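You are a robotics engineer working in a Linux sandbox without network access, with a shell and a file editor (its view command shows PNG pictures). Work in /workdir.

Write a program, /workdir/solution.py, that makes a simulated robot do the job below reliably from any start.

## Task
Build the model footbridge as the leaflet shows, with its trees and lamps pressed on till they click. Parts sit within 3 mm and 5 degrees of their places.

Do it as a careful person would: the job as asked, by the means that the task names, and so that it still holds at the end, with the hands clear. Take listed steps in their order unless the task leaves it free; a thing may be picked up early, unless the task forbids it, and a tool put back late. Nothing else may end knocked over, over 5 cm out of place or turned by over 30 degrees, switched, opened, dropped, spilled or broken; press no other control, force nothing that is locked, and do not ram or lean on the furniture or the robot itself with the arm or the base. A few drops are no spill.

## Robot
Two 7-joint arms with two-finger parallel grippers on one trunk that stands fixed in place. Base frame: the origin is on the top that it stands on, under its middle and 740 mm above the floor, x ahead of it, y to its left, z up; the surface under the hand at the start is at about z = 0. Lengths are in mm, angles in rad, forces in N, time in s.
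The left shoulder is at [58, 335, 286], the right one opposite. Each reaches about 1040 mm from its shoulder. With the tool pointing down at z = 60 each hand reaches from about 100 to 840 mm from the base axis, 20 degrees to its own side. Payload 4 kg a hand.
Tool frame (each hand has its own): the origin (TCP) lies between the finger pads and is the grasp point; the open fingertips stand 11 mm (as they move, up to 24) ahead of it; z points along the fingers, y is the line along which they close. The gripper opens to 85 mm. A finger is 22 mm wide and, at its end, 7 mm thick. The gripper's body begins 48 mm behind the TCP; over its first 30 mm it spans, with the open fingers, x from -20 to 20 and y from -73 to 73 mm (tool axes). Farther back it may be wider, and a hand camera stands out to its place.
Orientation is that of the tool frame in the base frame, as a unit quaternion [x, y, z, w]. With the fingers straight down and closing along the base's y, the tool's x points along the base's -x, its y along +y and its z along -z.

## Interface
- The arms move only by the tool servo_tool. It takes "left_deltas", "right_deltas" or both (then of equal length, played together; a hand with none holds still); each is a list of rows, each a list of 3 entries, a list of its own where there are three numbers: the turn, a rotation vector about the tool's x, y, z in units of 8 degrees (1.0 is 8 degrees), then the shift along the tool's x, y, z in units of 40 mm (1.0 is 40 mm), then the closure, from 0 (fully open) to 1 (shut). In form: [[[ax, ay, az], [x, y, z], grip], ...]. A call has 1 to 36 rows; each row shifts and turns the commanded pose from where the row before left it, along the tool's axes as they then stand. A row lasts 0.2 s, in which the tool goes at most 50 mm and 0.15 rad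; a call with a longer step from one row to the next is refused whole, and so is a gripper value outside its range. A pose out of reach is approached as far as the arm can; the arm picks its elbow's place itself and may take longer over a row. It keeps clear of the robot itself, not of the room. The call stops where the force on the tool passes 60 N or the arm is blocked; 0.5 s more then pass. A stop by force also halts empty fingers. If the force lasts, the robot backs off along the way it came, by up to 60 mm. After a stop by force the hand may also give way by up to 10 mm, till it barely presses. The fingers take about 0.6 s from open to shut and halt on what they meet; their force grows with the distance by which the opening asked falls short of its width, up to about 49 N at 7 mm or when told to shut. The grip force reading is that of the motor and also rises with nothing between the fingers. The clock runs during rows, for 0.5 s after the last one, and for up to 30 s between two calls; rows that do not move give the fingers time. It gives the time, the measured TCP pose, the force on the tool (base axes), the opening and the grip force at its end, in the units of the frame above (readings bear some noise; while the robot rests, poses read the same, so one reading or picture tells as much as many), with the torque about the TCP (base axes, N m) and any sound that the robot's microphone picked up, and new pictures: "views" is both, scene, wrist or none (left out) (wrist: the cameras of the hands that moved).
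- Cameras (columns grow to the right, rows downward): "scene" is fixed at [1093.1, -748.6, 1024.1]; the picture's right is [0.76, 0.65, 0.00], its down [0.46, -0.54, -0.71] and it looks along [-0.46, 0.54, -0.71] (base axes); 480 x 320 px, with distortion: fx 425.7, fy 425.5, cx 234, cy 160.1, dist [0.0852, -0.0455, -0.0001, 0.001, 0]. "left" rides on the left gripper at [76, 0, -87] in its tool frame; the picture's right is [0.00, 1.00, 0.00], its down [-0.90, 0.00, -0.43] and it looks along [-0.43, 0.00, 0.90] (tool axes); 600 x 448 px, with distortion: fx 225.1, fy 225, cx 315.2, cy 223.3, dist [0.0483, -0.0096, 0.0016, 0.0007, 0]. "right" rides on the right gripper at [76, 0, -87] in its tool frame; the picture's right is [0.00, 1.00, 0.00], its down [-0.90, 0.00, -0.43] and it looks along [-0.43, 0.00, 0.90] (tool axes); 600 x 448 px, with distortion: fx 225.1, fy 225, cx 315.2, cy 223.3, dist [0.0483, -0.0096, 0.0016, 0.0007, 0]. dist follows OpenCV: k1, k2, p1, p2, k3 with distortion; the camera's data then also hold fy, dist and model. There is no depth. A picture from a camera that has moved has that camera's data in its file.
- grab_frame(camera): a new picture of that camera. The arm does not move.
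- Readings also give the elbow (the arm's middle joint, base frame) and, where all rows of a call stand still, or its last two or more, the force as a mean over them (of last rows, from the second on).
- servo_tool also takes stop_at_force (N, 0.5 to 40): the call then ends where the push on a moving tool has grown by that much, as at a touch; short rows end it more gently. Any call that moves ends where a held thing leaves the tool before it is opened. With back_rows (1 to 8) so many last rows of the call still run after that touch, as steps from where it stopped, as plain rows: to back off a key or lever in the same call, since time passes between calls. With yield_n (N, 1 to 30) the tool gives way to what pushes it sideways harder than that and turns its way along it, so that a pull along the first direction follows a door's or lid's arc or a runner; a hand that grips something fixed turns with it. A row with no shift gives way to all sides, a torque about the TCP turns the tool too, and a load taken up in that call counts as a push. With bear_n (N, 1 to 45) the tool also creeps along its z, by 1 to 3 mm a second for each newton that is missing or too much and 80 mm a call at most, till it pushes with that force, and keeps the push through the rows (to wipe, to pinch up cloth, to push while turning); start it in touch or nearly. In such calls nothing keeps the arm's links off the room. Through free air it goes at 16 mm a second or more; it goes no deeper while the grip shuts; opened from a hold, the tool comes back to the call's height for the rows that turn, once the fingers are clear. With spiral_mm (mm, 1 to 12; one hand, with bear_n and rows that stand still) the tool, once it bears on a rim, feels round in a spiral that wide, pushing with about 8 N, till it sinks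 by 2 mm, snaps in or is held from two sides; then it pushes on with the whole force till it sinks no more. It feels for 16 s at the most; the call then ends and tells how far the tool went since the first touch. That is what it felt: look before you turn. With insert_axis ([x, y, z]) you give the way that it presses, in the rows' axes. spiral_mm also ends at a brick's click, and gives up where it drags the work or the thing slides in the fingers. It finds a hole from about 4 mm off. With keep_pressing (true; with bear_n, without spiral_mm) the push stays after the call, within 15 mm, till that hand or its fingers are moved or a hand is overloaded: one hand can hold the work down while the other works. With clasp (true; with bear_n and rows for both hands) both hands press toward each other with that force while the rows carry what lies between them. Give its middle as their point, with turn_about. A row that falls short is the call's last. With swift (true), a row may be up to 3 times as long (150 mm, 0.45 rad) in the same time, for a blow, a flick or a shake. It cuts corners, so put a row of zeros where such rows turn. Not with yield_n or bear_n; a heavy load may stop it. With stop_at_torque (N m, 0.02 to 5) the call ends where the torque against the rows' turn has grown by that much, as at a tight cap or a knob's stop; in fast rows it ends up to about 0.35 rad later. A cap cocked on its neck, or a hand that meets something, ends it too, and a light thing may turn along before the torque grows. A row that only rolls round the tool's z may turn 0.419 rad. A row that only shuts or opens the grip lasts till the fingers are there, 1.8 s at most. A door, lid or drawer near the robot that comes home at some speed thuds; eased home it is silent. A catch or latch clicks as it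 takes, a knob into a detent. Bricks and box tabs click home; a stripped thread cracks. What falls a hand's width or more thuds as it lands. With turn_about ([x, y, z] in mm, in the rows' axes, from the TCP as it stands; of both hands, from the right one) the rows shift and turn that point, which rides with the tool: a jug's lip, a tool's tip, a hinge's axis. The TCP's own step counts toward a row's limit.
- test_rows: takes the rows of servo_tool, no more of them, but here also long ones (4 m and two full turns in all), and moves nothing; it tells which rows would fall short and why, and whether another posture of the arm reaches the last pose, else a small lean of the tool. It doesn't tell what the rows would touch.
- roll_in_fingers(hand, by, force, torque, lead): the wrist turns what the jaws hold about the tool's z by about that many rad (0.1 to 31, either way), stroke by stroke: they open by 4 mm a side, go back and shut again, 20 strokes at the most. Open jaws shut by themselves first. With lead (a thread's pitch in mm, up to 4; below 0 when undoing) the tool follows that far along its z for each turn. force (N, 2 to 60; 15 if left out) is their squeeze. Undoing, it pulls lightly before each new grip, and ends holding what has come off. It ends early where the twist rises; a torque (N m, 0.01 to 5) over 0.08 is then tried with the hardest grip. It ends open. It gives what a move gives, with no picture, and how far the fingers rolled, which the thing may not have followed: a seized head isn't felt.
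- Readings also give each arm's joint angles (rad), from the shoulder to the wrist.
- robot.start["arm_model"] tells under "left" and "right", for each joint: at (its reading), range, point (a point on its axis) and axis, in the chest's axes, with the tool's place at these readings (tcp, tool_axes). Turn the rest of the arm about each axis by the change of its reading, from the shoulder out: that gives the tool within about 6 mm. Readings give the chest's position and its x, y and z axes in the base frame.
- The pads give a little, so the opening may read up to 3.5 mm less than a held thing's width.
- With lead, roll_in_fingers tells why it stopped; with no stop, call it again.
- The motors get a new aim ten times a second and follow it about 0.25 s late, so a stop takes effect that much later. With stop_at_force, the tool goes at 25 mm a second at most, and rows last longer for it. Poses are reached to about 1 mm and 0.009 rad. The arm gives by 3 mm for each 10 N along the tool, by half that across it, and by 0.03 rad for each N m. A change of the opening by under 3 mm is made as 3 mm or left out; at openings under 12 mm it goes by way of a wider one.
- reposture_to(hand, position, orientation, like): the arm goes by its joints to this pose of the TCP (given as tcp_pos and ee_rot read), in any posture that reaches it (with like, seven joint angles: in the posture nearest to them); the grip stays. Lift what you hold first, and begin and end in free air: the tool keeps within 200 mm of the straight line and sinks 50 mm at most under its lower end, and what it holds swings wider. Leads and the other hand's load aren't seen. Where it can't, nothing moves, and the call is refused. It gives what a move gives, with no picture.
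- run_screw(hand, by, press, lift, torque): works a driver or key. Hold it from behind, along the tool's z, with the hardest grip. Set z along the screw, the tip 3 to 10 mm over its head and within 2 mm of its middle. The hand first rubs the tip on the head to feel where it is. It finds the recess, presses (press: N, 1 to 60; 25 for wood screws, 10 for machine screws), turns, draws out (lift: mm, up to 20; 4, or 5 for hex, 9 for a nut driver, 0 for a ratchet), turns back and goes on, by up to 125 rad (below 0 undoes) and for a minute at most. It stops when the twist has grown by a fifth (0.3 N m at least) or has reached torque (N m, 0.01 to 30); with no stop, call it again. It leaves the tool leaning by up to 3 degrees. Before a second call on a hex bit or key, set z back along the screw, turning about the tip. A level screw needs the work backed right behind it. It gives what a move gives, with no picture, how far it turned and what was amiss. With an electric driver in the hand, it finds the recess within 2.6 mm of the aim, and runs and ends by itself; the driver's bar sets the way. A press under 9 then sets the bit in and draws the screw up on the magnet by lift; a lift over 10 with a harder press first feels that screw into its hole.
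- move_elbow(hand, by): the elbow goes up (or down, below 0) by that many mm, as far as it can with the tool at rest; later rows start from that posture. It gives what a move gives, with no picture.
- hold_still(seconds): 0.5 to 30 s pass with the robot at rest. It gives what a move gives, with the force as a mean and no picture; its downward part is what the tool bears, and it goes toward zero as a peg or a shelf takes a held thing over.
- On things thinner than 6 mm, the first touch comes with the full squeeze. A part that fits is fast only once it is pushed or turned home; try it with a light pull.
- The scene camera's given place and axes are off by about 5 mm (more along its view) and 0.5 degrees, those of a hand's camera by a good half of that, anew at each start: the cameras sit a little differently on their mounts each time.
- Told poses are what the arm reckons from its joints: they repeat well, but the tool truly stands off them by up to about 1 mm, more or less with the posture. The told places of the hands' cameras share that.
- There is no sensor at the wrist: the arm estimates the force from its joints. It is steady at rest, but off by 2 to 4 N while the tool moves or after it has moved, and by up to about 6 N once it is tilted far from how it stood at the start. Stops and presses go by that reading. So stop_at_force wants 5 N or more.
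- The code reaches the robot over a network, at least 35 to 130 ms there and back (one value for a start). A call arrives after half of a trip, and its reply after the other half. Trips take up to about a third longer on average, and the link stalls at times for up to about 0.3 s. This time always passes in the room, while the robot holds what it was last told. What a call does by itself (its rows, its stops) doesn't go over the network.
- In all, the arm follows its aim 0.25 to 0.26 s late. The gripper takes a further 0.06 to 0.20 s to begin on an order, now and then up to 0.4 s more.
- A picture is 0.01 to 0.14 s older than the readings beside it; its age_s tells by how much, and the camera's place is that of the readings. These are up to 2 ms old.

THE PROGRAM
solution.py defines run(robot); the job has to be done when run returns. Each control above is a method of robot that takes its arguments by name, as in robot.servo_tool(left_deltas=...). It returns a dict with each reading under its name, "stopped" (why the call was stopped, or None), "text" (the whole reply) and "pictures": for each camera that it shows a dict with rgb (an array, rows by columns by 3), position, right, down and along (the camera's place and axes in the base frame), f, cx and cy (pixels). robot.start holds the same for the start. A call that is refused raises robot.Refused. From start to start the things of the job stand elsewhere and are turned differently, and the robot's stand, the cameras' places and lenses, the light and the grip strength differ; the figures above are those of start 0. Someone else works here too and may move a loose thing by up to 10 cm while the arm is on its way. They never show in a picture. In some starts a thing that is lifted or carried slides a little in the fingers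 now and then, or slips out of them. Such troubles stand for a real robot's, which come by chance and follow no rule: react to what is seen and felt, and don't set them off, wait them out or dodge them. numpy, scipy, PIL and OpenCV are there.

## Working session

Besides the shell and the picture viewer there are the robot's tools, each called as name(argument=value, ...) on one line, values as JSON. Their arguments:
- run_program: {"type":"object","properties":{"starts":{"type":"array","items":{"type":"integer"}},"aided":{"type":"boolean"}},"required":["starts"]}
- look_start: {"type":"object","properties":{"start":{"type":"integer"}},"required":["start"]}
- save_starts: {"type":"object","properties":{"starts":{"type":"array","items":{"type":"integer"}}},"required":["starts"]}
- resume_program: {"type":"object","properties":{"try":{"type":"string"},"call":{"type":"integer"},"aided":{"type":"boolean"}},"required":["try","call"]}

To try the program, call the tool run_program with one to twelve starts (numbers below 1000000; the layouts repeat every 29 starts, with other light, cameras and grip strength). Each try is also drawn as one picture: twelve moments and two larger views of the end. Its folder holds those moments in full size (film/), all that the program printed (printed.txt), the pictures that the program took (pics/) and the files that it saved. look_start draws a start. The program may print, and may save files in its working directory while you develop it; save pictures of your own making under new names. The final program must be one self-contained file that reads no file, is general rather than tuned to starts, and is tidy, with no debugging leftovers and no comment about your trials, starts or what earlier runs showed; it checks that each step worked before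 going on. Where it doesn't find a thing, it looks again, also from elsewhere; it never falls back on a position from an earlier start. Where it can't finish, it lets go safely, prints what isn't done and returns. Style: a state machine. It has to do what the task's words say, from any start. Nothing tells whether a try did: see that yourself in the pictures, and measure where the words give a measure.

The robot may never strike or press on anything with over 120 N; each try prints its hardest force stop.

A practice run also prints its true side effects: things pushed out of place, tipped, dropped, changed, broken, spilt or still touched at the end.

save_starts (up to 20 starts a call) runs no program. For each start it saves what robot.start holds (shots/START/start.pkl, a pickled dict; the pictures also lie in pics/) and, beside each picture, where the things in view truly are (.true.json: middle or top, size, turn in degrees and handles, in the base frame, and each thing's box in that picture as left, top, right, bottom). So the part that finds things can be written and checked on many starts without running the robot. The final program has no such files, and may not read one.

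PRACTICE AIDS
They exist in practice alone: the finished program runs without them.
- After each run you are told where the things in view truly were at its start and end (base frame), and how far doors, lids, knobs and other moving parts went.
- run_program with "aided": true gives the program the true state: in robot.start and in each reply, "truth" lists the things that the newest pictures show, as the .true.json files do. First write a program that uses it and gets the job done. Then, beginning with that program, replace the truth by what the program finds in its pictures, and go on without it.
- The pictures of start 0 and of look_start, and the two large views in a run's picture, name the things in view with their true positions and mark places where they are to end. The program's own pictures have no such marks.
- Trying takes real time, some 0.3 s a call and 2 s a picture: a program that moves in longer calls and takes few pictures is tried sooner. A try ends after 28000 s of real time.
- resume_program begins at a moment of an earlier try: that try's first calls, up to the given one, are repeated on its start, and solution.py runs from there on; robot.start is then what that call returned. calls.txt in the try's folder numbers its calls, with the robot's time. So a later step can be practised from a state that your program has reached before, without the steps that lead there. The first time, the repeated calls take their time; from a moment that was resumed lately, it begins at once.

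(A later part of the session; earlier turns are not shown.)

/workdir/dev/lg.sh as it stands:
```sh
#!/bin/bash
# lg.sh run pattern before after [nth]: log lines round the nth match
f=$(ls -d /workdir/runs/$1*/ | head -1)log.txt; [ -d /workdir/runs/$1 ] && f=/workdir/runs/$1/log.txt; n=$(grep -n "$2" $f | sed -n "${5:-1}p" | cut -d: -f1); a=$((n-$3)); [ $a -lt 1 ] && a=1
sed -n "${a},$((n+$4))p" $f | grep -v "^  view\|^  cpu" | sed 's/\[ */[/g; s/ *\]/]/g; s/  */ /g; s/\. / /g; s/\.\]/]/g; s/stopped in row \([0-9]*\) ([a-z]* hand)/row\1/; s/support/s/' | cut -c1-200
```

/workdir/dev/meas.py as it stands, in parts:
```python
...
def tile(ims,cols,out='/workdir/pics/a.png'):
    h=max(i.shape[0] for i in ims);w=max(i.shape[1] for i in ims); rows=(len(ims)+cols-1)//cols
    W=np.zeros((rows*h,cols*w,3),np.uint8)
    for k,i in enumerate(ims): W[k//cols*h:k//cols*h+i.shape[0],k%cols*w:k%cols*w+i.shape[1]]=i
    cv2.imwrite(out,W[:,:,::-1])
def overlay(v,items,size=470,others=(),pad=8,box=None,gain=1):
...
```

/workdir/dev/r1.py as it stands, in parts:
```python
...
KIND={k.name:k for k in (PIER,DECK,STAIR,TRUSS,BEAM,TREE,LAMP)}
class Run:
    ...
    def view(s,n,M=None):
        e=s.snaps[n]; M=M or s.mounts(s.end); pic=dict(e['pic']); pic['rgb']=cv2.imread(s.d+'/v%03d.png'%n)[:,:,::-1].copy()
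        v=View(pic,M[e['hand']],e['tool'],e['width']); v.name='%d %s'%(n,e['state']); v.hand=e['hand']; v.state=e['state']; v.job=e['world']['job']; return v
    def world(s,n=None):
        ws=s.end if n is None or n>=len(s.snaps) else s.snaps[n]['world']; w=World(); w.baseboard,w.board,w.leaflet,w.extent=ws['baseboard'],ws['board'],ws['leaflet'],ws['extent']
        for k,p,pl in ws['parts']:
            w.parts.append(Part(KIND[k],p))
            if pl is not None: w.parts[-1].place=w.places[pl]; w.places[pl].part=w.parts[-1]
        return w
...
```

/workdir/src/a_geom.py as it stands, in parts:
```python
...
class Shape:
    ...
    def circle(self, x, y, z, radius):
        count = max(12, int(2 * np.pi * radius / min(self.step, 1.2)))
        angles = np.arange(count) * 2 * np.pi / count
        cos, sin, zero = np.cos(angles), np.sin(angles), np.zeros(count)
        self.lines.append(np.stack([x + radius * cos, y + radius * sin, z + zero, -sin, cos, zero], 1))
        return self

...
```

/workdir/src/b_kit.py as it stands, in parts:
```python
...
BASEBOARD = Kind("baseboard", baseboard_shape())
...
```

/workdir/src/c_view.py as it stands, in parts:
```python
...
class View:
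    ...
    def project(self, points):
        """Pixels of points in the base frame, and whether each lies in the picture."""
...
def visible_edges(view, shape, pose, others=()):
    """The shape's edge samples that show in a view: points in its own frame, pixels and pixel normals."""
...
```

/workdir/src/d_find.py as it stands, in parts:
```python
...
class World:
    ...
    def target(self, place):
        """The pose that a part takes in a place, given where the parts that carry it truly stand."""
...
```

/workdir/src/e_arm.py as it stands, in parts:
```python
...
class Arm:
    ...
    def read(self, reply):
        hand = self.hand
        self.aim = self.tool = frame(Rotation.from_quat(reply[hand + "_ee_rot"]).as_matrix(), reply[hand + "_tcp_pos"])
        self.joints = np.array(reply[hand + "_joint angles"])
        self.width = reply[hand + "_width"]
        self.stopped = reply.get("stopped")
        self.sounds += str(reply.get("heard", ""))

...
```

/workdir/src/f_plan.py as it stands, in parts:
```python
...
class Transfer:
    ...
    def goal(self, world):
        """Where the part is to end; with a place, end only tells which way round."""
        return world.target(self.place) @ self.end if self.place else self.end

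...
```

run_program(starts=[2,3,1,8,10,17])

```text
start 2: the program ran to its end; ended at 822 s after 481 calls; force stops 0; side effects: none; picture: runs/011_start2/film.png
truly, at the start (base frame, mm): bridge baseboard middle [455.0, -70.0, 25.0], turned 90.0 degrees; bridge deck middle [580.0, -142.0, 20.0], turned 94.0 degrees; bridge pier middle [510.0, 201.0, 36.0], turned -130.0 degrees; bridge stair middle [452.0, 267.0, 38.0], turned -11.0 degrees; bridge truss middle [505.0, -380.0, 55.0], turned -180.0 degrees; bridge pier middle [563.0, 283.0, 36.0], turned 56.0 degrees; bridge stair middle [681.0, 288.0, 38.0], turned -103.0 degrees; bridge truss middle [505.0, -435.0, 55.0], turned -180.0 degrees; cross beam middle [481.0, -317.0, 17.0], turned -75.0 degrees; cross beam middle [669.0, -358.0, 17.0], turned -154.0 degrees; cross beam middle [672.0, -193.0, 17.0], turned -164.0 degrees; model street lamp middle [625.0, 105.0, 54.0], turned 90.0 degrees; model tree middle [377.0, 326.0, 27.0], turned 81.0 degrees; model street lamp middle [625.0, 160.0, 54.0], turned 90.0 degrees; model tree middle [371.0, 182.0, 27.0], turned 104.0 degrees; bridge project board middle [525.0, -70.0, 11.0], turned 90.0 degrees
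truly, at the end (base frame, mm): bridge baseboard middle [455.0, -70.0, 25.0], turned 90.0 degrees; bridge deck middle [456.0, -70.0, 72.0], turned 90.0 degrees; bridge pier middle [455.0, -175.0, 52.0], turned 90.0 degrees; bridge stair middle [456.0, 87.0, 54.0], turned -90.0 degrees; bridge truss middle [434.0, -70.0, 111.0], turned -90.0 degrees; bridge pier middle [456.0, 35.0, 52.0], turned -90.0 degrees; bridge stair middle [454.0, -227.0, 54.0], turned 90.0 degrees; bridge truss middle [478.0, -70.0, 111.0], turned -90.0 degrees; cross beam middle [455.0, -140.0, 149.0], turned -89.0 degrees; cross beam middle [456.0, -1.0, 149.0], turned -89.0 degrees; cross beam middle [456.0, -70.0, 149.0], turned -90.0 degrees; model street lamp middle [508.0, -240.0, 70.0], turned 91.0 degrees; model tree middle [402.0, -230.0, 73.0], turned 65.0 degrees; model street lamp middle [508.0, 100.0, 70.0], turned 90.0 degrees; model tree middle [402.0, 90.0, 73.0], turned 40.0 degrees; orange t-shirt middle [180.0, -544.0, 39.0], its own corners (two of the hem, then the upper outer ends) [[185.0, -463.0, 6.0], [203.0, -539.0, 5.0], [82.0, -560.0, 5.0], [253.0, -483.0, 7.0]], the middle of its top edge [127.0, -636.0, 6.0], 17% lying open
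Setback: the stair slipped out
Setback: the lamp slid in the fingers
Setback: the lamp stood on a rim
Setback: the lamp stood on a rim
Setback: the lamp slid in the fingers
Setback: the lamp stood on a rim
Setback: the lamp slid in the fingers
The footbridge is built.
views 110 calls 287 cpu 73

start 3: the program ran to its end; ended at 872 s after 481 calls; force stops 0; side effects: none; picture: runs/011_start3/film.png
truly, at the start (base frame, mm): bridge baseboard middle [455.0, -70.0, 25.0], turned 90.0 degrees; bridge deck middle [610.0, -70.0, 20.0], turned 90.0 degrees; bridge pier middle [493.0, 209.0, 36.0], turned -77.0 degrees; bridge stair middle [399.0, 333.0, 38.0], turned -54.0 degrees; bridge truss middle [505.0, -380.0, 55.0], turned -180.0 degrees; bridge pier middle [482.0, 286.0, 36.0], turned -168.0 degrees; bridge stair middle [465.0, 366.0, 26.0], turned -84.0 degrees; bridge truss middle [505.0, -435.0, 55.0], turned -180.0 degrees; cross beam middle [550.0, -190.0, 17.0], turned 4.0 degrees; cross beam middle [679.0, -314.0, 17.0], turned 60.0 degrees; cross beam middle [599.0, -300.0, 17.0], turned -96.0 degrees; model street lamp middle [625.0, 105.0, 54.0], turned 90.0 degrees; model tree middle [657.0, 314.0, 27.0], turned 147.0 degrees; model street lamp middle [625.0, 160.0, 54.0], turned 90.0 degrees; model tree middle [371.0, 260.0, 27.0], turned 96.0 degrees; bridge project board middle [525.0, -70.0, 11.0], turned 90.0 degrees
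truly, at the end (base frame, mm): bridge baseboard middle [455.0, -70.0, 25.0], turned 90.0 degrees; bridge deck middle [455.0, -69.0, 72.0], turned 90.0 degrees; bridge pier middle [454.0, 35.0, 52.0], turned -90.0 degrees; bridge stair middle [455.0, 87.0, 54.0], turned -90.0 degrees; bridge truss middle [477.0, -69.0, 111.0], turned -90.0 degrees; bridge pier middle [454.0, -175.0, 52.0], turned 90.0 degrees; bridge stair middle [455.0, -227.0, 54.0], turned 90.0 degrees; bridge truss middle [432.0, -69.0, 111.0], turned -90.0 degrees; cross beam middle [454.0, 2.0, 149.0], turned 90.0 degrees; cross beam middle [455.0, -139.0, 149.0], turned 90.0 degrees; cross beam middle [454.0, -69.0, 149.0], turned -90.0 degrees; model street lamp middle [507.0, -240.0, 70.0], turned -15.0 degrees; model tree middle [401.0, -230.0, 73.0], turned 84.0 degrees; model street lamp middle [508.0, 100.0, 70.0], turned 90.0 degrees; model tree middle [402.0, 90.0, 73.0], turned -116.0 degrees; orange t-shirt middle [180.0, -544.0, 39.0], its own corners (two of the hem, then the upper outer ends) [[185.0, -463.0, 6.0], [203.0, -539.0, 5.0], [82.0, -560.0, 5.0], [253.0, -483.0, 7.0]], the middle of its top edge [127.0, -636.0, 6.0], 17% lying open
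Setback: the pier stood on a rim
Setback: the deck slid in the fingers
Setback: the deck stood on a rim
Setback: the stair stood on a rim
Setback: the stair slid in the fingers
Setback: the cross beam slid in the fingers
Setback: the tree slid in the fingers
Setback: the lamp stood on a rim
Setback: the lamp stood on a rim
Setback: the lamp slid in the fingers
Setback: the lamp slid in the fingers
Setback: the lamp stood on a rim
The footbridge is built.
views 111 calls 289 cpu 81

start 1: the program ran to its end; ended at 737 s after 437 calls; force stops 0; side effects: none; picture: runs/011_start1/film.png
truly, at the start (base frame, mm): bridge baseboard middle [405.0, -120.0, 25.0], turned 90.0 degrees; bridge deck middle [564.0, -92.0, 20.0], turned -89.0 degrees; bridge pier middle [464.0, 152.0, 36.0], turned -78.0 degrees; bridge stair middle [550.0, 320.0, 26.0], turned -68.0 degrees; bridge truss middle [455.0, -430.0, 55.0], turned -180.0 degrees; bridge pier middle [496.0, 242.0, 36.0], turned 2.0 degrees; bridge stair middle [347.0, 230.0, 38.0], turned 107.0 degrees; bridge truss middle [455.0, -485.0, 55.0], turned -180.0 degrees; cross beam middle [600.0, -345.0, 17.0], turned -178.0 degrees; cross beam middle [500.0, -236.0, 17.0], turned 6.0 degrees; cross beam middle [346.0, -376.0, 17.0], turned -42.0 degrees; model street lamp middle [575.0, 55.0, 54.0], turned 90.0 degrees; model tree middle [419.0, 212.0, 27.0], turned -138.0 degrees; model street lamp middle [575.0, 110.0, 54.0], turned 90.0 degrees; model tree middle [414.0, 409.0, 15.0], turned 106.0 degrees; bridge leaflet middle [177.0, -40.0, 133.0], turned 91.0 degrees
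truly, at the end (base frame, mm): bridge baseboard middle [405.0, -120.0, 25.0], turned 90.0 degrees; bridge deck middle [405.0, -119.0, 72.0], turned -90.0 degrees; bridge pier middle [405.0, -15.0, 52.0], turned -90.0 degrees; bridge stair middle [405.0, 37.0, 54.0], turned -90.0 degrees; bridge truss middle [383.0, -120.0, 111.0], turned -90.0 degrees; bridge pier middle [405.0, -225.0, 52.0], turned -90.0 degrees; bridge stair middle [405.0, -277.0, 54.0], turned 90.0 degrees; bridge truss middle [428.0, -120.0, 111.0], turned -90.0 degrees; cross beam middle [405.0, -120.0, 149.0], turned -89.0 degrees; cross beam middle [406.0, -49.0, 149.0], turned 91.0 degrees; cross beam middle [406.0, -189.0, 149.0], turned -89.0 degrees; model street lamp middle [457.0, -290.0, 70.0], turned 90.0 degrees; model tree middle [352.0, 40.0, 73.0], turned 87.0 degrees; model street lamp middle [458.0, 50.0, 70.0], turned 89.0 degrees; model tree middle [351.0, -280.0, 73.0], turned -147.0 degrees; orange t-shirt middle [130.0, -594.0, 39.0], its own corners (two of the hem, then the upper outer ends) [[135.0, -513.0, 6.0], [153.0, -589.0, 5.0], [32.0, -610.0, 5.0], [203.0, -533.0, 7.0]], the middle of its top edge [78.0, -686.0, 6.0], 17% lying open
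solution.py:2114: UserWarning: Gimbal lock detected. Setting third angle to zero since it is not possible to uniquely determine all angles.
  r=old(*a,**k); after(r,*a,**k); return r
The footbridge is built.
views 99 calls 263 cpu 69

start 8: the program ran to its end; ended at 747 s after 437 calls; force stops 0; side effects: none; picture: runs/011_start8/film.png
truly, at the start (base frame, mm): bridge baseboard middle [455.0, -120.0, 25.0], turned 90.0 degrees; bridge deck middle [610.0, -120.0, 20.0], turned 90.0 degrees; bridge pier middle [511.0, 159.0, 36.0], turned -43.0 degrees; bridge stair middle [344.0, 269.0, 26.0], turned 86.0 degrees; bridge truss middle [505.0, -430.0, 55.0], turned 180.0 degrees; bridge pier middle [508.0, 248.0, 36.0], turned 63.0 degrees; bridge stair middle [658.0, 291.0, 35.0], turned 125.0 degrees; bridge truss middle [505.0, -485.0, 55.0], turned 180.0 degrees; cross beam middle [376.0, -347.0, 17.0], turned -101.0 degrees; cross beam middle [568.0, -352.0, 17.0], turned 146.0 degrees; cross beam middle [643.0, -385.0, 17.0], turned -44.0 degrees; model street lamp middle [625.0, 55.0, 54.0], turned 90.0 degrees; model tree middle [498.0, 373.0, 15.0], turned 29.0 degrees; model street lamp middle [625.0, 110.0, 54.0], turned 90.0 degrees; model tree middle [571.0, 306.0, 20.0], turned 154.0 degrees; bridge project board middle [525.0, -120.0, 11.0], turned 90.0 degrees
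truly, at the end (base frame, mm): bridge baseboard middle [454.0, -120.0, 25.0], turned 90.0 degrees; bridge deck middle [455.0, -120.0, 72.0], turned 90.0 degrees; bridge pier middle [455.0, -15.0, 52.0], turned -90.0 degrees; bridge stair middle [455.0, 37.0, 54.0], turned -90.0 degrees; bridge truss middle [433.0, -119.0, 111.0], turned -90.0 degrees; bridge pier middle [455.0, -225.0, 52.0], turned 90.0 degrees; bridge stair middle [454.0, -277.0, 54.0], turned 90.0 degrees; bridge truss middle [478.0, -120.0, 111.0], turned -90.0 degrees; cross beam middle [455.0, -189.0, 149.0], turned -90.0 degrees; cross beam middle [456.0, -50.0, 149.0], turned -91.0 degrees; cross beam middle [456.0, -119.0, 149.0], turned -91.0 degrees; model street lamp middle [507.0, -290.0, 70.0], turned 90.0 degrees; model tree middle [402.0, 40.0, 73.0], turned -58.0 degrees; model street lamp middle [508.0, 50.0, 70.0], turned 90.0 degrees; model tree middle [401.0, -280.0, 73.0], turned 119.0 degrees; orange t-shirt middle [180.0, -594.0, 39.0], its own corners (two of the hem, then the upper outer ends) [[185.0, -513.0, 6.0], [203.0, -589.0, 5.0], [82.0, -610.0, 5.0], [253.0, -533.0, 7.0]], the middle of its top edge [127.0, -686.0, 6.0], 17% lying open
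The footbridge is built.
views 99 calls 263 cpu 70

start 10: the program ran to its end; ended at 737 s after 441 calls; force stops 0; side effects: none; picture: runs/011_start10/film.png
truly, at the start (base frame, mm): bridge baseboard middle [455.0, -70.0, 25.0], turned 90.0 degrees; bridge deck middle [617.0, -131.0, 20.0], turned 104.0 degrees; bridge pier middle [577.0, 270.0, 36.0], turned -80.0 degrees; bridge stair middle [341.0, 246.0, 33.0], turned -162.0 degrees; bridge truss middle [505.0, -380.0, 55.0], turned -180.0 degrees; bridge pier middle [492.0, 266.0, 36.0], turned -13.0 degrees; bridge stair middle [604.0, 361.0, 26.0], turned -28.0 degrees; bridge truss middle [505.0, -435.0, 55.0], turned -180.0 degrees; cross beam middle [423.0, -343.0, 17.0], turned 63.0 degrees; cross beam middle [615.0, -289.0, 17.0], turned 110.0 degrees; cross beam middle [674.0, -347.0, 17.0], turned -107.0 degrees; model street lamp middle [625.0, 105.0, 54.0], turned 90.0 degrees; model tree middle [344.0, 187.0, 22.0], turned 118.0 degrees; model street lamp middle [625.0, 160.0, 54.0], turned 90.0 degrees; model tree middle [682.0, 360.0, 15.0], turned -159.0 degrees; bridge project board middle [525.0, -70.0, 11.0], turned 90.0 degrees
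truly, at the end (base frame, mm): bridge baseboard middle [454.0, -70.0, 25.0], turned 90.0 degrees; bridge deck middle [455.0, -70.0, 72.0], turned 90.0 degrees; bridge pier middle [455.0, -175.0, 52.0], turned -90.0 degrees; bridge stair middle [455.0, -227.0, 54.0], turned 90.0 degrees; bridge truss middle [477.0, -69.0, 111.0], turned -90.0 degrees; bridge pier middle [454.0, 35.0, 52.0], turned -90.0 degrees; bridge stair middle [454.0, 87.0, 54.0], turned -90.0 degrees; bridge truss middle [432.0, -69.0, 111.0], turned -90.0 degrees; cross beam middle [455.0, -69.0, 149.0], turned 91.0 degrees; cross beam middle [454.0, 1.0, 149.0], turned 91.0 degrees; cross beam middle [455.0, -139.0, 149.0], turned -89.0 degrees; model street lamp middle [508.0, -240.0, 70.0], turned 90.0 degrees; model tree middle [401.0, 90.0, 73.0], turned 152.0 degrees; model street lamp middle [507.0, 100.0, 70.0], turned 90.0 degrees; model tree middle [402.0, -230.0, 73.0], turned 82.0 degrees; orange t-shirt middle [180.0, -544.0, 39.0], its own corners (two of the hem, then the upper outer ends) [[185.0, -463.0, 6.0], [203.0, -539.0, 5.0], [82.0, -560.0, 5.0], [253.0, -483.0, 7.0]], the middle of its top edge [128.0, -636.0, 6.0], 17% lying open
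Setback: the stair slid in the fingers
Setback: the truss stood on a rim
Setback: the truss slid in the fingers
solution.py:2114: UserWarning: Gimbal lock detected. Setting third angle to zero since it is not possible to uniquely determine all angles.
  r=old(*a,**k); after(r,*a,**k); return r
The footbridge is built.
views 102 calls 262 cpu 75

start 17: the program ran to its end; ended at 778 s after 457 calls; force stops 0; side effects: none; picture: runs/011_start17/film.png
truly, at the start (base frame, mm): bridge baseboard middle [459.0, -164.0, 25.0], turned 90.0 degrees; bridge deck middle [614.0, -165.0, 20.0], turned 90.0 degrees; bridge pier middle [529.0, 101.0, 36.0], turned 90.0 degrees; bridge stair middle [545.0, 277.0, 17.0], turned -4.0 degrees; bridge truss middle [508.0, -474.0, 55.0], turned 180.0 degrees; bridge pier middle [555.0, 162.0, 36.0], turned -173.0 degrees; bridge stair middle [416.0, 223.0, 38.0], turned -60.0 degrees; bridge truss middle [508.0, -529.0, 55.0], turned 180.0 degrees; cross beam middle [670.0, -460.0, 17.0], turned 178.0 degrees; cross beam middle [572.0, -327.0, 17.0], turned 116.0 degrees; cross beam middle [608.0, -425.0, 17.0], turned 90.0 degrees; model street lamp middle [629.0, 10.0, 54.0], turned 90.0 degrees; model tree middle [447.0, 136.0, 27.0], turned 62.0 degrees; model street lamp middle [629.0, 65.0, 54.0], turned 90.0 degrees; model tree middle [345.0, 99.0, 18.0], turned -160.0 degrees; bridge project board middle [529.0, -164.0, 11.0], turned 90.0 degrees
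truly, at the end (base frame, mm): bridge baseboard middle [458.0, -164.0, 25.0], turned 90.0 degrees; bridge deck middle [459.0, -165.0, 72.0], turned 90.0 degrees; bridge pier middle [459.0, -270.0, 52.0], turned 89.0 degrees; bridge stair middle [458.0, -322.0, 54.0], turned 90.0 degrees; bridge truss middle [437.0, -164.0, 111.0], turned -90.0 degrees; bridge pier middle [459.0, -60.0, 52.0], turned 90.0 degrees; bridge stair middle [459.0, -8.0, 54.0], turned -90.0 degrees; bridge truss middle [481.0, -164.0, 111.0], turned -90.0 degrees; cross beam middle [459.0, -235.0, 149.0], turned -90.0 degrees; cross beam middle [459.0, -95.0, 149.0], turned -90.0 degrees; cross beam middle [459.0, -165.0, 149.0], turned 90.0 degrees; model street lamp middle [511.0, -335.0, 70.0], turned 90.0 degrees; model tree middle [406.0, -4.0, 73.0], turned 43.0 degrees; model street lamp middle [512.0, 5.0, 70.0], turned 86.0 degrees; model tree middle [405.0, -324.0, 73.0], turned 105.0 degrees; orange t-shirt middle [180.0, -644.0, 39.0], its own corners (two of the hem, then the upper outer ends) [[185.0, -563.0, 6.0], [203.0, -639.0, 5.0], [82.0, -660.0, 5.0], [253.0, -583.0, 7.0]], the middle of its top edge [128.0, -736.0, 6.0], 17% lying open
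Setback: the stair slid in the fingers
solution.py:2114: UserWarning: Gimbal lock detected. Setting third angle to zero since it is not possible to uniquely determine all angles.
  r=old(*a,**k); after(r,*a,**k); return r
Setback: the tree slid in the fingers
The footbridge is built.
views 105 calls 273 cpu 82
```

```bash
cd /workdir && grep -n "plan\|SETBACK" runs/011_start2/log.txt | grep -v "hold:" | cut -c1-150 | tail -22; dev/lg.sh 011_start2 "plan lamp" 0 110
```

```text
170:  plan stair [452. 268.  38.] left place 3 cost 22 width 34 open 52/42 lean 0/0 cam 170/90 tcp in part [14.    0.   41.38]
203:  plan stair [681. 288.  38.] left place 4 cost 28 width 34 open 52/42 lean 0/0 cam 77/-90 tcp in part [14.    0.   41.38]
221:  SETBACK the stair slipped out
243:  plan stair [651. 218.  38.] left place 4 cost 28 width 34 open 52/42 lean 0/0 cam 61/-90 tcp in part [14.    0.   41.38]
275:  plan truss [ 505. -380.   55.] right place 5 cost 8 width 6 open 24/14 lean 0/0 cam -180/-90 tcp in part [ 0.    0.   79.44]
315:  plan truss [ 505. -435.   55.] right place 6 cost 8 width 6 open 24/14 lean 0/0 cam 0/90 tcp in part [ 0.    0.   79.44]
352:  plan cross beam [ 481. -317.   17.] right place 9 cost 37 width 58 open 76/66 lean 0/0 cam 105/90 tcp in part [ 0.    0.   21.57]
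386:  plan cross beam [ 669. -358.   16.] right place 8 cost 38 width 58 open 76/66 lean 0/0 cam -154/-90 tcp in part [ 0.    0.   21.57]
421:  plan cross beam [ 672. -193.   17.] right place 7 cost 39 width 58 open 76/66 lean 0/0 cam -164/-90 tcp in part [ 0.    0.   21.57]
455:  plan tree [371. 183.  27.] left place [413.1 192.4  12. ] e[ 0.   0.  30.1] cost 74 width 30 open 48/38 lean 30/60 cam 104/30 tcp in part [15.37
487:  plan tree [413. 192.  57.] left place 10 cost 7 width 30 open 48/38 lean 0/0 cam -90/-90 tcp in part [ 0.    0.   67.74]
522:  plan tree [376. 327.  27.] left place [413.1 192.4  12. ] e[ 0.  0. 60.] cost 106 width 30 open 48/38 lean 45/45 cam -99/-120 tcp in part [12.55
552:  plan tree [413. 193.  56.] right place 11 cost 11 width 30 open 48/38 lean 0/0 cam -90/-90 tcp in part [ 0.    0.   67.74]
588:  plan lamp [625. 160.  54.] left place 12 cost 10 width 16 open 34/24 lean 0/0 cam -90/-90 tcp in part [ 0.    0.   89.45]
623:  plan lamp [625. 105.  54.] right place 13 cost 45 width 16 open 34/24 lean 15/15 cam 180/180 tcp in part [ 0.    3.48 89.  ]
644:  SETBACK the lamp slid in the fingers
656:  SETBACK the lamp stood on a rim
667:  SETBACK the lamp stood on a rim
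673:  SETBACK the lamp slid in the fingers
686:  SETBACK the lamp stood on a rim
694:  SETBACK the lamp slid in the fingers
712:  plan lamp [ 576. -243.   53.] right place 13 cost 9 width 16 open 34/24 lean 0/0 cam -90/-90 tcp in part [ 0.    0.   89.45]
 plan lamp [625 160 54] left place 12 cost 10 width 16 open 34/24 lean 0/0 cam -90/-90 tcp in part [0 0 89.45]
APPROACH
 t617.0 r tcp[404.3 -516.2 329.6] w85.1 g0 F[0 2 1] 
 t621.2 l tcp[624.4 160.1 138.6] w60.5 g0 F[2 -0 -1] 
 settle: change 0.6 0.0 s 0.73 251
GRASP
 t622.5 l tcp[625 161 138.5] w34.5 g0 F[2 0 -1] 
 t625.0 l tcp[624.1 160.6 100.9] w34.5 g0 F[1 -0 2] 
 t625.9 l tcp[624 160.6 102.1] w19.1 g0 F[1 -1 1] 
 t627.3 l tcp[623.9 160.6 102.1] w14.7 g51 F[1 -1 2] 
 hold: from planned [-0.61 0.18 0.66] r[0.92 0.09 0.19] change [-0.26 1.14 0.02] r[0.75 0.1 -0.01] s 0.72
 t628.9 l tcp[624.2 160.5 122.4] w14.7 g51 F[2 -1 -2] 
CARRY
 t631.1 l tcp[508.4 99.8 142.4] w14.7 g51 F[1 0 0] 
ALIGN
 slide: best 0.82 held 0.79 [-0.72 0.26 0.81] r[0.15 0.21 -0] 
 hold: from planned [-0.72 0.43 0.76] r[1.06 0.11 0.18] change [-0.11 0.25 0.11] r[0.14 0.01 -0] s 0.73
 baseboard [455.1 -69.3 27.6] e[-0.1 0.1 90] s 0.68 555
 t632.7 l tcp[508.4 100.4 130.8] w14.7 g51 F[1 0 -1] off [0.19 -0.33 13.09] 0.22 
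SEAT
 t635.4 l tcp[508.3 100.2 119] w14.7 g51 F[1 0 3] off [0 -0.21 1.29] 0.22 row11: touch 
PRESS
 t638.7 l tcp[508.7 100.1 117.7] w14.7 g51 F[0 0 2] off [-0.22 -0.99 -0.02] 0.45 row13: touch {'heard': 'snap'}
RELEASE
 t640.0 l tcp[508.7 100.1 117.6] w24.4 g0 F[1 -0 1] 
 t641.8 l tcp[509 100.3 154.8] w24.4 g0 F[0 -0 -1] 
 t643.3 l tcp[509.2 100.5 154.9] w60.5 g0 F[0 -0 -0] 
CHECK
 baseboard [454.9 -69.2 27.9] e[-0 0.1 89.9] s 0.69 540
 refit lamp [170.5 -53.2 -0.3] e[-0.3 0.1 -0] s 0.73
CHOOSE
 plan lamp [625 105 54] right place 13 cost 45 width 16 open 34/24 lean 15/15 cam 180/180 tcp in part [0 3.48 89]
APPROACH
 t649.7 l tcp[402.4 515 330.6] w85.1 g0 F[1 -0 0] 
 t656.5 r tcp[612 106 137.7] w60.5 g0 F[-1 2 2] 
 settle: change 0.6 0.0 s 0.72 274
GRASP
 t657.9 r tcp[612.2 103.9 137.8] w34.5 g0 F[-1 4 2] 
 t660.4 r tcp[621.2 105.2 101.6] w34.5 g0 F[-0 2 2] 
 t661.4 r tcp[621.2 105.2 101.8] w19.1 g0 F[-0 2 2] 
 t662.7 r tcp[621.1 105.3 101.8] w15.6 g51 F[-0 2 2] 
 hold: from planned [0.11 -0 0.85] r[0.59 -0.24 -0.03] change [-0.23 0.33 0.11] r[0.33 0.02 -0.09] s 0.70
 t664.3 r tcp[620.9 105.6 124] w15.6 g51 F[0 2 2] 
CARRY
 t667.7 r tcp[504 -239.7 141.2] w15.6 g50 F[-1 2 2] 
ALIGN
 slide: best 0.82 held 0.22 [-3.54 0.33 2.41] r[1.41 1.72 -0.4] SLID
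 hold: from planned [-3.42 0.52 3.3] r[2.23 1.5 -0.51] change [-0.02 0.22 0.05] r[0.23 0.02 -0.08] s 0.77
 baseboard [453.8 -69.7 28.1] e[0.3 0 90] s 0.65 558
 SETBACK the lamp slid in the fingers
CARRY
 t670.1 r tcp[499.2 -240.5 142.3] w15.6 g50 F[-1 1 3] 
ALIGN
 slide: best 0.83 held 0.83 [0.76 -0.02 -0.77] r[-0 -0.39 0] 
 hold: from planned [-3.43 0.5 3.35] r[2.23 1.48 -0.52] change [-0.01 -0.01 0.05] r[0 -0.03 -0] s 0.77
 baseboard [453.9 -69.4 28.2] e[0.2 -0 90] s 0.67 537
 t671.8 r tcp[499.5 -239.9 132.2] w15.6 g51 F[1 2 2] off [0.01 -0.07 13] 0.14 
SEAT
 t673.8 r tcp[499.8 -239.8 126] w15.6 g51 F[-1 3 2] off [0.11 -0.4 6.8] 0.14 row7: touch 
 t675.8 r tcp[499.8 -240.6 143.2] w15.6 g51 F[-1 3 3] off [-0.51 -0.33 24] 0.16 
 SETBACK the lamp stood on a rim
ALIGN
 slide: best 0.83 held 0.79 [0.48 -0.01 -0.68] r[0.01 0.03 0] 
 hold: from planned [-3.47 0.5 3.33] r[2.25 1.68 -0.5] change [-0.05 -0 -0.04] r[0.02 0.2 0.02] s 0.76
 baseboard [453.7 -69.7 28.1] e[0.3 -0.1 90] s 0.66 552
 t677.5 r tcp[499.5 -241.1 131.9] w15.6 g51 F[1 3 3] off [-0.83 0.03 13.04] 0.13 
SEAT
 t679.6 r tcp[499.8 -241.1 126.1] w15.6 g50 F[-1 3 3] off [-0.84 -0.31 7.25] 0.13 row8: touch 
 t696.5 r tcp[498.7 -241.6 123.8] w15.2 g51 F[2 1 9] off [-1.55 -0.52 5.06] 0.92 {'the right tool went since the first touch': [-1.9, -0.6, -2.1]}
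 t698.5 r tcp[497.4 -241.9 138.6] w15.2 g51 F[-0 2 2] off [-1.38 1.79 19.77] 0.51 
 SETBACK the lamp stood on a rim
ALIGN
 slide: best 0.83 held 0.43 [-0.06 -0.03 -2.98] r[-0.37 0.57 0.11] SLID
 hold: from planned [-3.54 0.44 0.43] r[1.84 2.25 -0.39] change [-0.05 -0.04 0.06] r[-0.04 -0 0.01] s 0.77
 baseboard [454.3 -69.5 28.2] e[0.2 -0.1 89.9] s 0.64 507
 SETBACK the lamp slid in the fingers
CARRY
 t700.8 r tcp[500.4 -240 140.4] w15.2 g51 F[-0 0 2] 
ALIGN
 slide: best 0.82 held 0.82 [-0.33 -0.01 0.45] r[-0 0.06 0] 
 hold: from planned [-3.59 0.43 0.54] r[1.82 2.19 -0.39] change [-0.05 -0.02 0.12] r[-0.01 -0.06 -0] s 0.77
 baseboard [453.7 -69.5 28.2] e[0.3 -0.1 90] s 0.65 552
 t702.5 r tcp[499.5 -239.9 129] w15.2 g51 F[-2 2 3] off [-0.01 0.62 12.77] 0.18 
SEAT
 t704.5 r tcp[500.7 -239.6 123.7] w15.2 g51 F[-1 2 3] off [0.29 -0.61 7.48] 0.18 row7: touch 
 t721.4 r tcp[500.8 -239.7 121.5] w14.7 g50 F[-2 4 10] off [0.7 -1.08 5.31] 0.47 {'the right tool went since the first touch': [0.0, -0.5, -2.7]}
 t723.4 r tcp[499.6 -241.2 136.3] w14.7 g50 F[-0 3 1] off [-1.57 0.4 20.08] 0.74 
 SETBACK the lamp stood on a rim
SET_ASIDE
CARRY
 t725.6 r tcp[570.8 -243.5 114.9] w14.7 g51 F[-1 2 4] 
ALIGN
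 slide: best 0.81 held 0.31 [-0.86 0.01 -3.08] r[0.53 0.89 -0.16] SLID
 hold: from planned [-4.51 0.49 -2.4] r[2.4 3.11 -0.57] change [-0.06 0.04 0.07] r[0.05 0.03 -0.01] s 0.77
 SETBACK the lamp slid in the fingers
CARRY
 t728.3 r tcp[570.3 -243.3 111.2] w14.7 g50 F[-0 2 3] 
ALIGN
```

View /workdir/runs/011_start2/film.png

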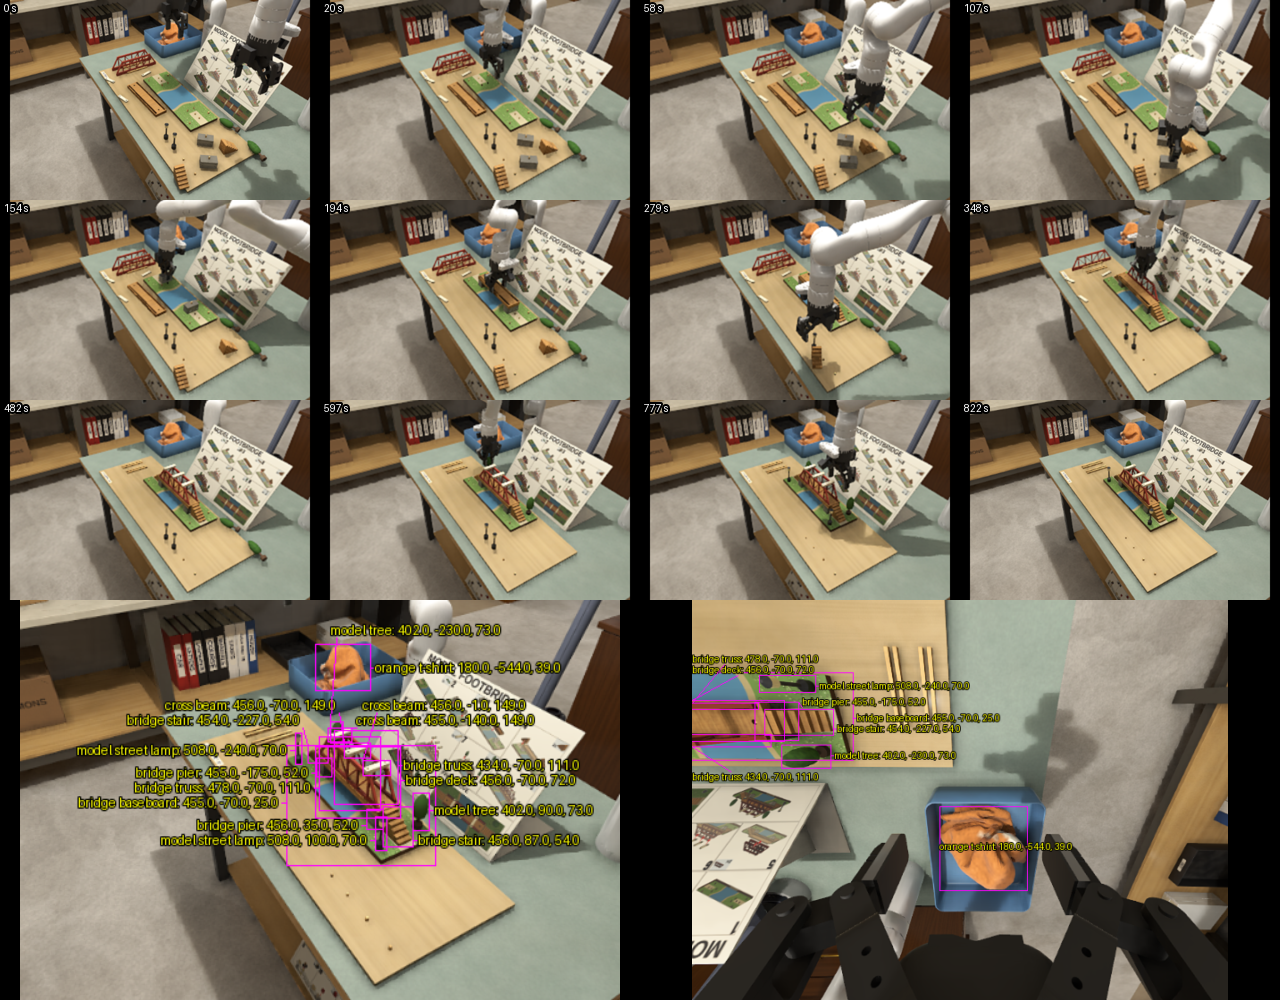

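```bash
cd /workdir && dev/lg.sh 011_start2 "plan lamp" 0 40 3 | cut -c1-170; echo ======; dev/lg.sh 011_start3 "plan lamp" 0 130 | grep -v "^[A-Z_]*$" | cut -c1-170
```

```text
 plan lamp [576 -243 53] right place 13 cost 9 width 16 open 34/24 lean 0/0 cam -90/-90 tcp in part [0 0 89.45]
APPROACH
 t745.0 r tcp[576.9 -242.4 141.6] w60.0 g0 F[-1 1 1] 
 t746.4 r tcp[576.5 -243.1 137.7] w60.0 g0 F[0 2 2] 
 settle: change 1.7 0.3 s 0.66 251
GRASP
 t747.6 r tcp[575 -242.9 139] w34.0 g0 F[1 2 2] 
 t750.1 r tcp[574.9 -243.2 101.1] w34.0 g0 F[1 3 2] 
 t751.2 r tcp[574.8 -242.9 102.3] w19.1 g0 F[0 3 1] 
 t752.6 r tcp[574.7 -242.9 102.3] w15.2 g51 F[-0 3 1] 
 hold: from planned [-0.1 0.13 1.05] r[0.26 -0.03 0.06] change [-0.06 0.18 0.2] r[0.09 -0.02 -0] s 0.69
 t754.2 r tcp[574.7 -243 123.7] w15.2 g51 F[1 2 1] 
CARRY
 t756.2 r tcp[507.2 -239.9 142] w15.2 g51 F[-1 1 2] 
ALIGN
 slide: best 0.81 held 0.74 [-2.36 0.08 2.72] r[0.03 0.76 -0] 
 hold: from planned [-0.31 0.19 1.18] r[0.29 0.05 0.06] change [-0.21 0.07 0.13] r[0.04 0.08 0] s 0.63
 baseboard [454.2 -70 28.4] e[-0.1 0 89.9] s 0.74 510
 t757.8 r tcp[506.9 -240.8 132.5] w15.2 g51 F[-0 3 1] off [-0.66 0.42 13.4] 0.29 
SEAT
 t760.8 r tcp[507.5 -240.2 119.7] w15.2 g50 F[1 2 4] off [-0.06 -0.16 0.6] 0.29 row12: touch 
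PRESS
 t763.8 r tcp[507.6 -239.6 118.2] w15.2 g50 F[-2 2 3] off [0.29 -1.02 -0.9] 0.43 row12: touch {'heard': 'snap'}
RELEASE
 t765.1 r tcp[507.4 -240.6 118.1] w24.4 g0 F[0 1 2] 
 t766.9 r tcp[507.2 -240.6 155] w24.4 g0 F[0 3 3] 
 t768.4 r tcp[507.2 -240.6 154.9] w60.5 g0 F[0 3 3] 
CHECK
 baseboard [454.2 -69.8 28.7] e[-0.2 -0 89.9] s 0.78 723
 refit lamp [-169.7 -53 -0.4] e[0.1 0 -0] s 0.64
CHOOSE
INSPECT
 t772.7 r tcp[404.4 -515.9 330.3] w85.1 g0 F[-1 1 3] 
 t776.5 l tcp[455 55.5 199.3] w85.1 g0 F[0 1 0] 
 t780.4 l tcp[455.3 55.6 199.4] w85.1 g0 F[1 -0 1] 
======
 plan lamp [625 161 54] left place 12 cost 10 width 16 open 34/24 lean 0/0 cam -90/-90 tcp in part [0 0 89.45]
 t676.6 r tcp[404.9 -515.5 329.9] w85.2 g0 F[1 0 2] 
 t681.0 l tcp[625.7 161.4 138.4] w60.5 g0 F[-0 -2 -1] 
 settle: change 0.1 0.0 s 0.78 248
 t682.5 l tcp[625.7 161.5 138.5] w34.5 g0 F[-0 -2 -1] 
 t685.1 l tcp[625.8 162.3 101.4] w34.5 g0 F[-1 -2 -0] 
 t686.2 l tcp[625.8 162.2 101.5] w19.2 g0 F[-1 -2 -0] 
 t687.9 l tcp[625.8 162.2 101.5] w14.8 g50 F[-1 -2 0] 
 hold: from planned [0.63 0.04 -0] r[-0.55 0.27 0.26] change [-0.33 -0.58 -0.04] r[-0.39 0.1 -0] s 0.76
 t689.7 l tcp[625.3 161.6 123.1] w14.8 g50 F[1 -1 -1] 
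 t692.1 l tcp[507 101.6 141.7] w14.8 g50 F[-1 -1 0] 
 slide: best 0.85 held 0.84 [-0.06 0 0.03] r[-0.05 -0.04 0] 
 hold: from planned [0.57 0.04 0.03] r[-0.6 0.23 0.26] change [-0.06 0 0.03] r[-0.05 -0.03 0] s 0.78
 baseboard [454.8 -69.1 27.7] e[0.1 0.1 90.1] s 0.70 549
 t694.0 l tcp[507.9 102.7 130] w14.8 g50 F[-1 -1 0] off [1.11 -0.45 13.18] 0.24 
 t697.1 l tcp[508.5 102.3 118.8] w14.8 g50 F[-1 -1 1] off [0.73 -0.81 1.98] 0.14 row12: touch 
 t700.3 l tcp[508.3 102 117.3] w14.8 g49 F[-1 -0 1] off [0.56 -0.99 0.48] 0.35 row13: touch {'heard': 'snap'}
 t701.8 l tcp[508 102.5 117.6] w24.4 g0 F[0 -2 -0] 
 t703.6 l tcp[507.4 101.9 154.4] w24.4 g0 F[0 -1 -0] 
 t705.3 l tcp[507.5 102.3 154.2] w60.5 g0 F[-0 -2 0] 
 baseboard [455.4 -69 27.8] e[-0.1 0 90.1] s 0.69 546
 refit lamp [170 -53.1 -0.2] e[-0 0.1 -0] s 0.73
 plan lamp [625 106 54] right place 13 cost 46 width 16 open 34/24 lean 15/15 cam -180/90 tcp in part [0 3.48 89]
 t712.0 l tcp[409.9 515.1 330.5] w85.2 g0 F[0 -1 -1] 
 t719.0 r tcp[614.3 105.4 137.8] w60.5 g0 F[2 0 1] 
 settle: change 0.8 0.0 s 0.76 277
 t720.7 r tcp[612 103.6 136.6] w34.5 g0 F[2 0 2] 
 t723.3 r tcp[622.3 104.7 100.6] w34.5 g0 F[1 -0 2] 
 t724.4 r tcp[622 105 101] w19.2 g0 F[2 -0 2] 
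 t726.1 r tcp[622 105 101] w15.6 g50 F[2 -0 2] 
 hold: from planned [-0 0.25 0.07] r[0.48 0.39 -0.04] change [-0.18 0.44 0.12] r[0.41 0.19 -0.11] s 0.73
 t727.9 r tcp[621.9 105.3 122.7] w15.6 g50 F[2 -1 -0] 
 t732.7 r tcp[507.9 -235.9 140.7] w15.6 g50 F[0 1 2] 
 slide: best 0.84 held 0.77 [-1.92 0.13 2.21] r[0.11 1.07 -0.04] 
 hold: from planned [-0.11 0.31 0.26] r[0.54 0.47 -0.05] change [-0.11 0.05 0.19] r[0.06 0.08 -0.01] s 0.73
 baseboard [454.3 -69.2 27.9] e[-0.2 0.3 90] s 0.69 441
 t734.6 r tcp[506.7 -234.8 131.1] w15.6 g49 F[0 0 2] off [0.59 0.06 13] 0.31 
 t736.5 r tcp[507 -234.7 127] w15.6 g50 F[0 1 3] off [0.71 -0.23 8.89] 0.31 row6: touch 
 t738.3 r tcp[506.2 -235 141.9] w15.6 g50 F[-0 2 1] off [0.09 0.98 23.81] 0.36 
 SETBACK the lamp stood on a rim
 slide: best 0.82 held 0.77 [-1.85 0.01 2.04] r[0.02 1.02 -0.01] 
 hold: from planned [-0.25 0.27 0.43] r[0.54 0.55 -0.05] change [-0.14 -0.03 0.17] r[-0 0.08 0] s 0.73
 baseboard [454 -69 27.9] e[-0.1 0.2 90.1] s 0.66 459
 t740.3 r tcp[506.6 -234.8 130.8] w15.6 g50 F[1 1 2] off [-0.06 0.65 12.95] 0.34 
 t742.2 r tcp[506.7 -234.6 127.3] w15.6 g50 F[0 1 2] off [0.15 0.55 9.45] 0.34 row7: touch 
 t759.5 r tcp[509.7 -236.4 124.6] w15.6 g49 F[-1 1 7] off [-1.4 -2.99 6.73] 0.58 {'the right tool went since the first touch': [2.9, -2.0, -2.6]}
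 t761.5 r tcp[509.2 -237 138.2] w15.6 g50 F[-0 -0 1] off [-2.68 -2.81 20.36] 0.38 
 SETBACK the lamp stood on a rim
 slide: best 0.77 held 0.11 [-2.18 0.37 -1.37] r[2.55 1.14 -0.72] SLID
 hold: from planned [-2.45 0.92 -0.85] r[3.38 1.68 -0.86] change [-0.04 0.28 0.08] r[0.29 -0.01 -0.1] s 0.76
 baseboard [454.2 -69 28] e[-0.2 0.3 90.1] s 0.67 471
 SETBACK the lamp slid in the fingers
 t764.7 r tcp[577 -237 113.5] w15.6 g50 F[0 -0 1] 
 slide: best 0.83 held 0.83 [-0.29 0.02 0.39] r[-0.02 0.11 0.01] 
 hold: from planned [-2.49 0.93 -0.75] r[3.35 1.68 -0.85] change [-0.04 0.02 0.1] r[-0.02 -0 0.01] s 0.78
 t766.6 r tcp[577 -236.4 102.1] w15.6 g50 F[-1 0 0] off [0.45 0.57 2.48] 0.35 
 t768.5 r tcp[576.8 -236.1 98.5] w15.6 g49 F[-1 0 2] off [0.64 0.68 -1.11] 0.19 row6: touch 
 t770.0 r tcp[576.8 -236.1 98.5] w23.7 g0 F[-1 0 2] 
 t771.9 r tcp[574.1 -225.5 134.2] w23.7 g0 F[-0 1 2] 
 t773.5 r tcp[574.1 -225.6 134] w59.5 g0 F[-0 1 2] 
 refit lamp [-172.5 -122.8 -18] e[0.7 0.4 -90] s 0.78
 plan lamp [578 -242 53] right place 13 cost 9 width 16 open 34/24 lean 0/0 cam -90/-90 tcp in part [0 0 89.45]
 t780.6 r tcp[577.6 -242.3 137.3] w59.5 g0 F[1 -0 2] 
 settle: change 1.4 0.4 s 0.66 251
 t782.1 r tcp[578 -240.6 138.3] w33.5 g0 F[1 -1 2] 
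 t784.7 r tcp[577.7 -240.1 101.1] w33.5 g0 F[2 -0 3] 
 t786.0 r tcp[577.6 -240.2 100.9] w19.6 g0 F[2 -0 3] 
 t787.6 r tcp[577.6 -240.2 100.9] w15.6 g50 F[2 -0 3] 
 hold: from planned [0 0.18 -0.37] r[-0.03 0.02 -0.25] change [-0.24 0.09 0.18] r[-0.03 0.02 0] s 0.67
 t789.5 r tcp[577.7 -240.5 122.4] w15.6 g50 F[1 0 1] 
 t791.7 r tcp[506.9 -238.9 142.7] w15.2 g50 F[1 -1 2] 
 slide: best 0.82 held 0.20 [-1.81 -0.13 0.43] r[-1.02 0.98 0.01] SLID
 hold: from planned [-1.83 -0.05 0.07] r[-1.17 1.01 -0.23] change [-0.01 -0.09 0.01] r[-0.11 0.01 0] s 0.67
 baseboard [454.4 -69.7 28.5] e[-0.2 -0.1 89.9] s 0.76 648
 SETBACK the lamp slid in the fingers
 t794.4 r tcp[507.1 -241.6 142] w15.2 g50 F[-0 0 3] 
 slide: best 0.83 held 0.83 [-0.03 -0.06 0.05] r[-0.08 0.02 0] 
 hold: from planned [-1.83 -0.11 0.07] r[-1.25 1.02 -0.23] change [-0 -0.06 0] r[-0.08 0.01 0] s 0.70
 baseboard [454.4 -69.7 28.3] e[-0.1 -0.1 90] s 0.78 669
 t796.3 r tcp[507 -242 130.4] w15.2 g50 F[1 1 3] off [-0.67 -0.11 12.78] 0.23 
 t798.5 r tcp[507.9 -241.5 125.3] w15.2 g50 F[1 1 3] off [-0.17 -0.74 7.67] 0.29 row7: touch 
 t800.7 r tcp[507.8 -241.1 141.4] w15.2 g50 F[1 -0 2] off [0.25 -0.93 23.77] 0.23 
 SETBACK the lamp stood on a rim
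```

```bash
cd /workdir && for s in 2 3; do grep -n "^ALIGN" -A1 runs/011_start$s/log.txt | grep view | tail -9 | awk '{printf "%s ", $3}'; echo; done; cat dev/meas.py
```

```text
88 92 93 94 95 96 97 98 102 
86 90 94 95 96 97 101 102 103 
import sys,pickle,glob,time
for f in sorted(glob.glob('/workdir/src/*.py')): exec(compile(open(f).read(),f,'exec'))
np.set_printoptions(precision=2, suppress=True, linewidth=160)
def V(f,hand):
    d=pickle.load(open(f,'rb')); L=d['last']
    tool=frame(Rotation.from_quat(L[hand+'_ee_rot']).as_matrix(),L[hand+'_tcp_pos'])
    v=View(d['pic'],MOUNT[hand],tool,L[hand+'_width']); v.name=f.split('/')[-1][:-4]; v.hand=hand; v.last=L
    return v
def ortho(s,T,x0,x1,y0,y1,res):
    xs=np.arange(x0,x1,res);ys=np.arange(y1,y0,-res); gx,gy=np.meshgrid(xs,ys)
    u,ok=s.project(carry(T,np.c_[gx.ravel(),gy.ravel(),0*gx.ravel()])); u[~ok]=-100; u=u.reshape(*gx.shape,2).astype(np.float32)
    return cv2.remap(np.ascontiguousarray(s.rgb),u[...,0],u[...,1],cv2.INTER_CUBIC)
def grid(im,x0,x1,y0,y1,res,step=10):
    im=im.copy(); o=im.copy()
    for x in np.arange(np.ceil(x0/step)*step,x1,step):
        c=int(round((x-x0)/res)); cv2.line(o,(c,0),(c,im.shape[0]),(0,255,255),1); cv2.putText(im,'%d'%x,(c+2,12),0,0.4,(255,0,255),1);cv2.putText(o,'%d'%x,(c+2,12),0,0.4,(255,0,255),1)
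    for y in np.arange(np.ceil(y0/step)*step,y1,step):
        r=int(round((y1-y)/res)); cv2.line(o,(0,r),(im.shape[1],r),(0,255,255),1); cv2.putText(im,'%d'%y,(2,r-2),0,0.4,(255,0,255),1);cv2.putText(o,'%d'%y,(2,r-2),0,0.4,(255,0,255),1)
    return cv2.addWeighted(im,0.65,o,0.35,0)
def og(v,T,x0,x1,y0,y1,res,step=10,gain=1): return grid(np.clip(ortho(v,T,x0,x1,y0,y1,res)*float(gain),0,255).astype(np.uint8),x0,x1,y0,y1,res,step)
def load(run,names,hand): return [V(f'/workdir/runs/{run}/{n}.pkl',hand) for n in names.split()]
def tile(ims,cols,out='/workdir/pics/a.png'):
    h=max(i.shape[0] for i in ims);w=max(i.shape[1] for i in ims); rows=(len(ims)+cols-1)//cols
    W=np.zeros((rows*h,cols*w,3),np.uint8)
    for k,i in enumerate(ims): W[k//cols*h:k//cols*h+i.shape[0],k%cols*w:k%cols*w+i.shape[1]]=i
    cv2.imwrite(out,W[:,:,::-1])
def overlay(v,items,size=470,others=(),pad=8,box=None,gain=1):
    us=[visible_edges(v,s,T,others)[1] for s,T in items]; al=np.vstack(us)
    if box is None:
        if len(al)==0: return np.zeros((size,size,3),np.uint8)
        c=(al.min(0)+al.max(0))/2; r=(al.max(0)-al.min(0)).max()/2+pad
    else: c,r=np.array(box[:2]),box[2]
    sc=size/(2*r); M=np.array([[sc,0,size/2-sc*c[0]],[0,sc,size/2-sc*c[1]]])
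    im=cv2.warpAffine(np.clip(v.rgb*float(gain),0,255).astype(np.uint8),M,(size,size),flags=cv2.INTER_CUBIC)
    for k,u in enumerate(us):
        for p in u@M[:,:2].T+M[:,2]: cv2.circle(im,tuple(np.round(p*16).astype(int)),14,[(0,255,255),(255,0,255),(255,255,0),(255,255,255)][k%4],-1,cv2.LINE_AA,4)
    cv2.putText(im,getattr(v,'name',''),(3,14),0,0.5,(255,0,255),1)
    return im
def show(T): 
    return '%s rot %s'%(T[:3,3],np.degrees(Rotation.from_matrix(T[:3,:3]).as_euler('xyz')))
```

```bash
cd /workdir && cat > dev/r6.py <<'EOF'
exec(open('/workdir/dev/r1.py').read())
# r6.py size run:n ... : zoom on the base of the held part and its place
size=int(A2[0]); ims=[]; R={}
for a in A2[1:]:
    name,n=a.split(':'); n=int(n); r=R.setdefault(name,None) or Run(name); R[name]=r
    v=r.view(n); j=v.job; w=r.world(n+1); j2=(r.snaps[n+1]['world'] if n+1<len(r.snaps) else r.end)['job']; k=KIND[j['kind']]
    pose=v.tool@j2['held']; goal=w.target(w.places[j['place']])
    u=v.project(np.array([pose[:3,3]+[0,0,15],goal[:3,3]]))[0]; c=u.mean(0); rad=max(np.abs(u-c).max()+22,30)
    im=overlay(v,[(k.shape,pose)],size,box=(*c,rad),gain=1.5); sc=size/(2*rad)
    for p in (visible_edges(v,BASEBOARD.shape,w.baseboard,[(k.shape,pose)])[1]-c)*sc+size/2:
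        if abs(p).max()<5000: cv2.circle(im,tuple(np.round(p*16).astype(int)),16,(255,0,255),-1,cv2.LINE_AA,4)
    ims.append(im)
tile(ims,min(len(ims),1800//size))
EOF
python3 dev/r6.py 450 011_start2:88 011_start2:93 011_start2:96 011_start2:102 011_start3:90 011_start3:94 011_start3:95 011_start3:102
```

```text
(no output)
```

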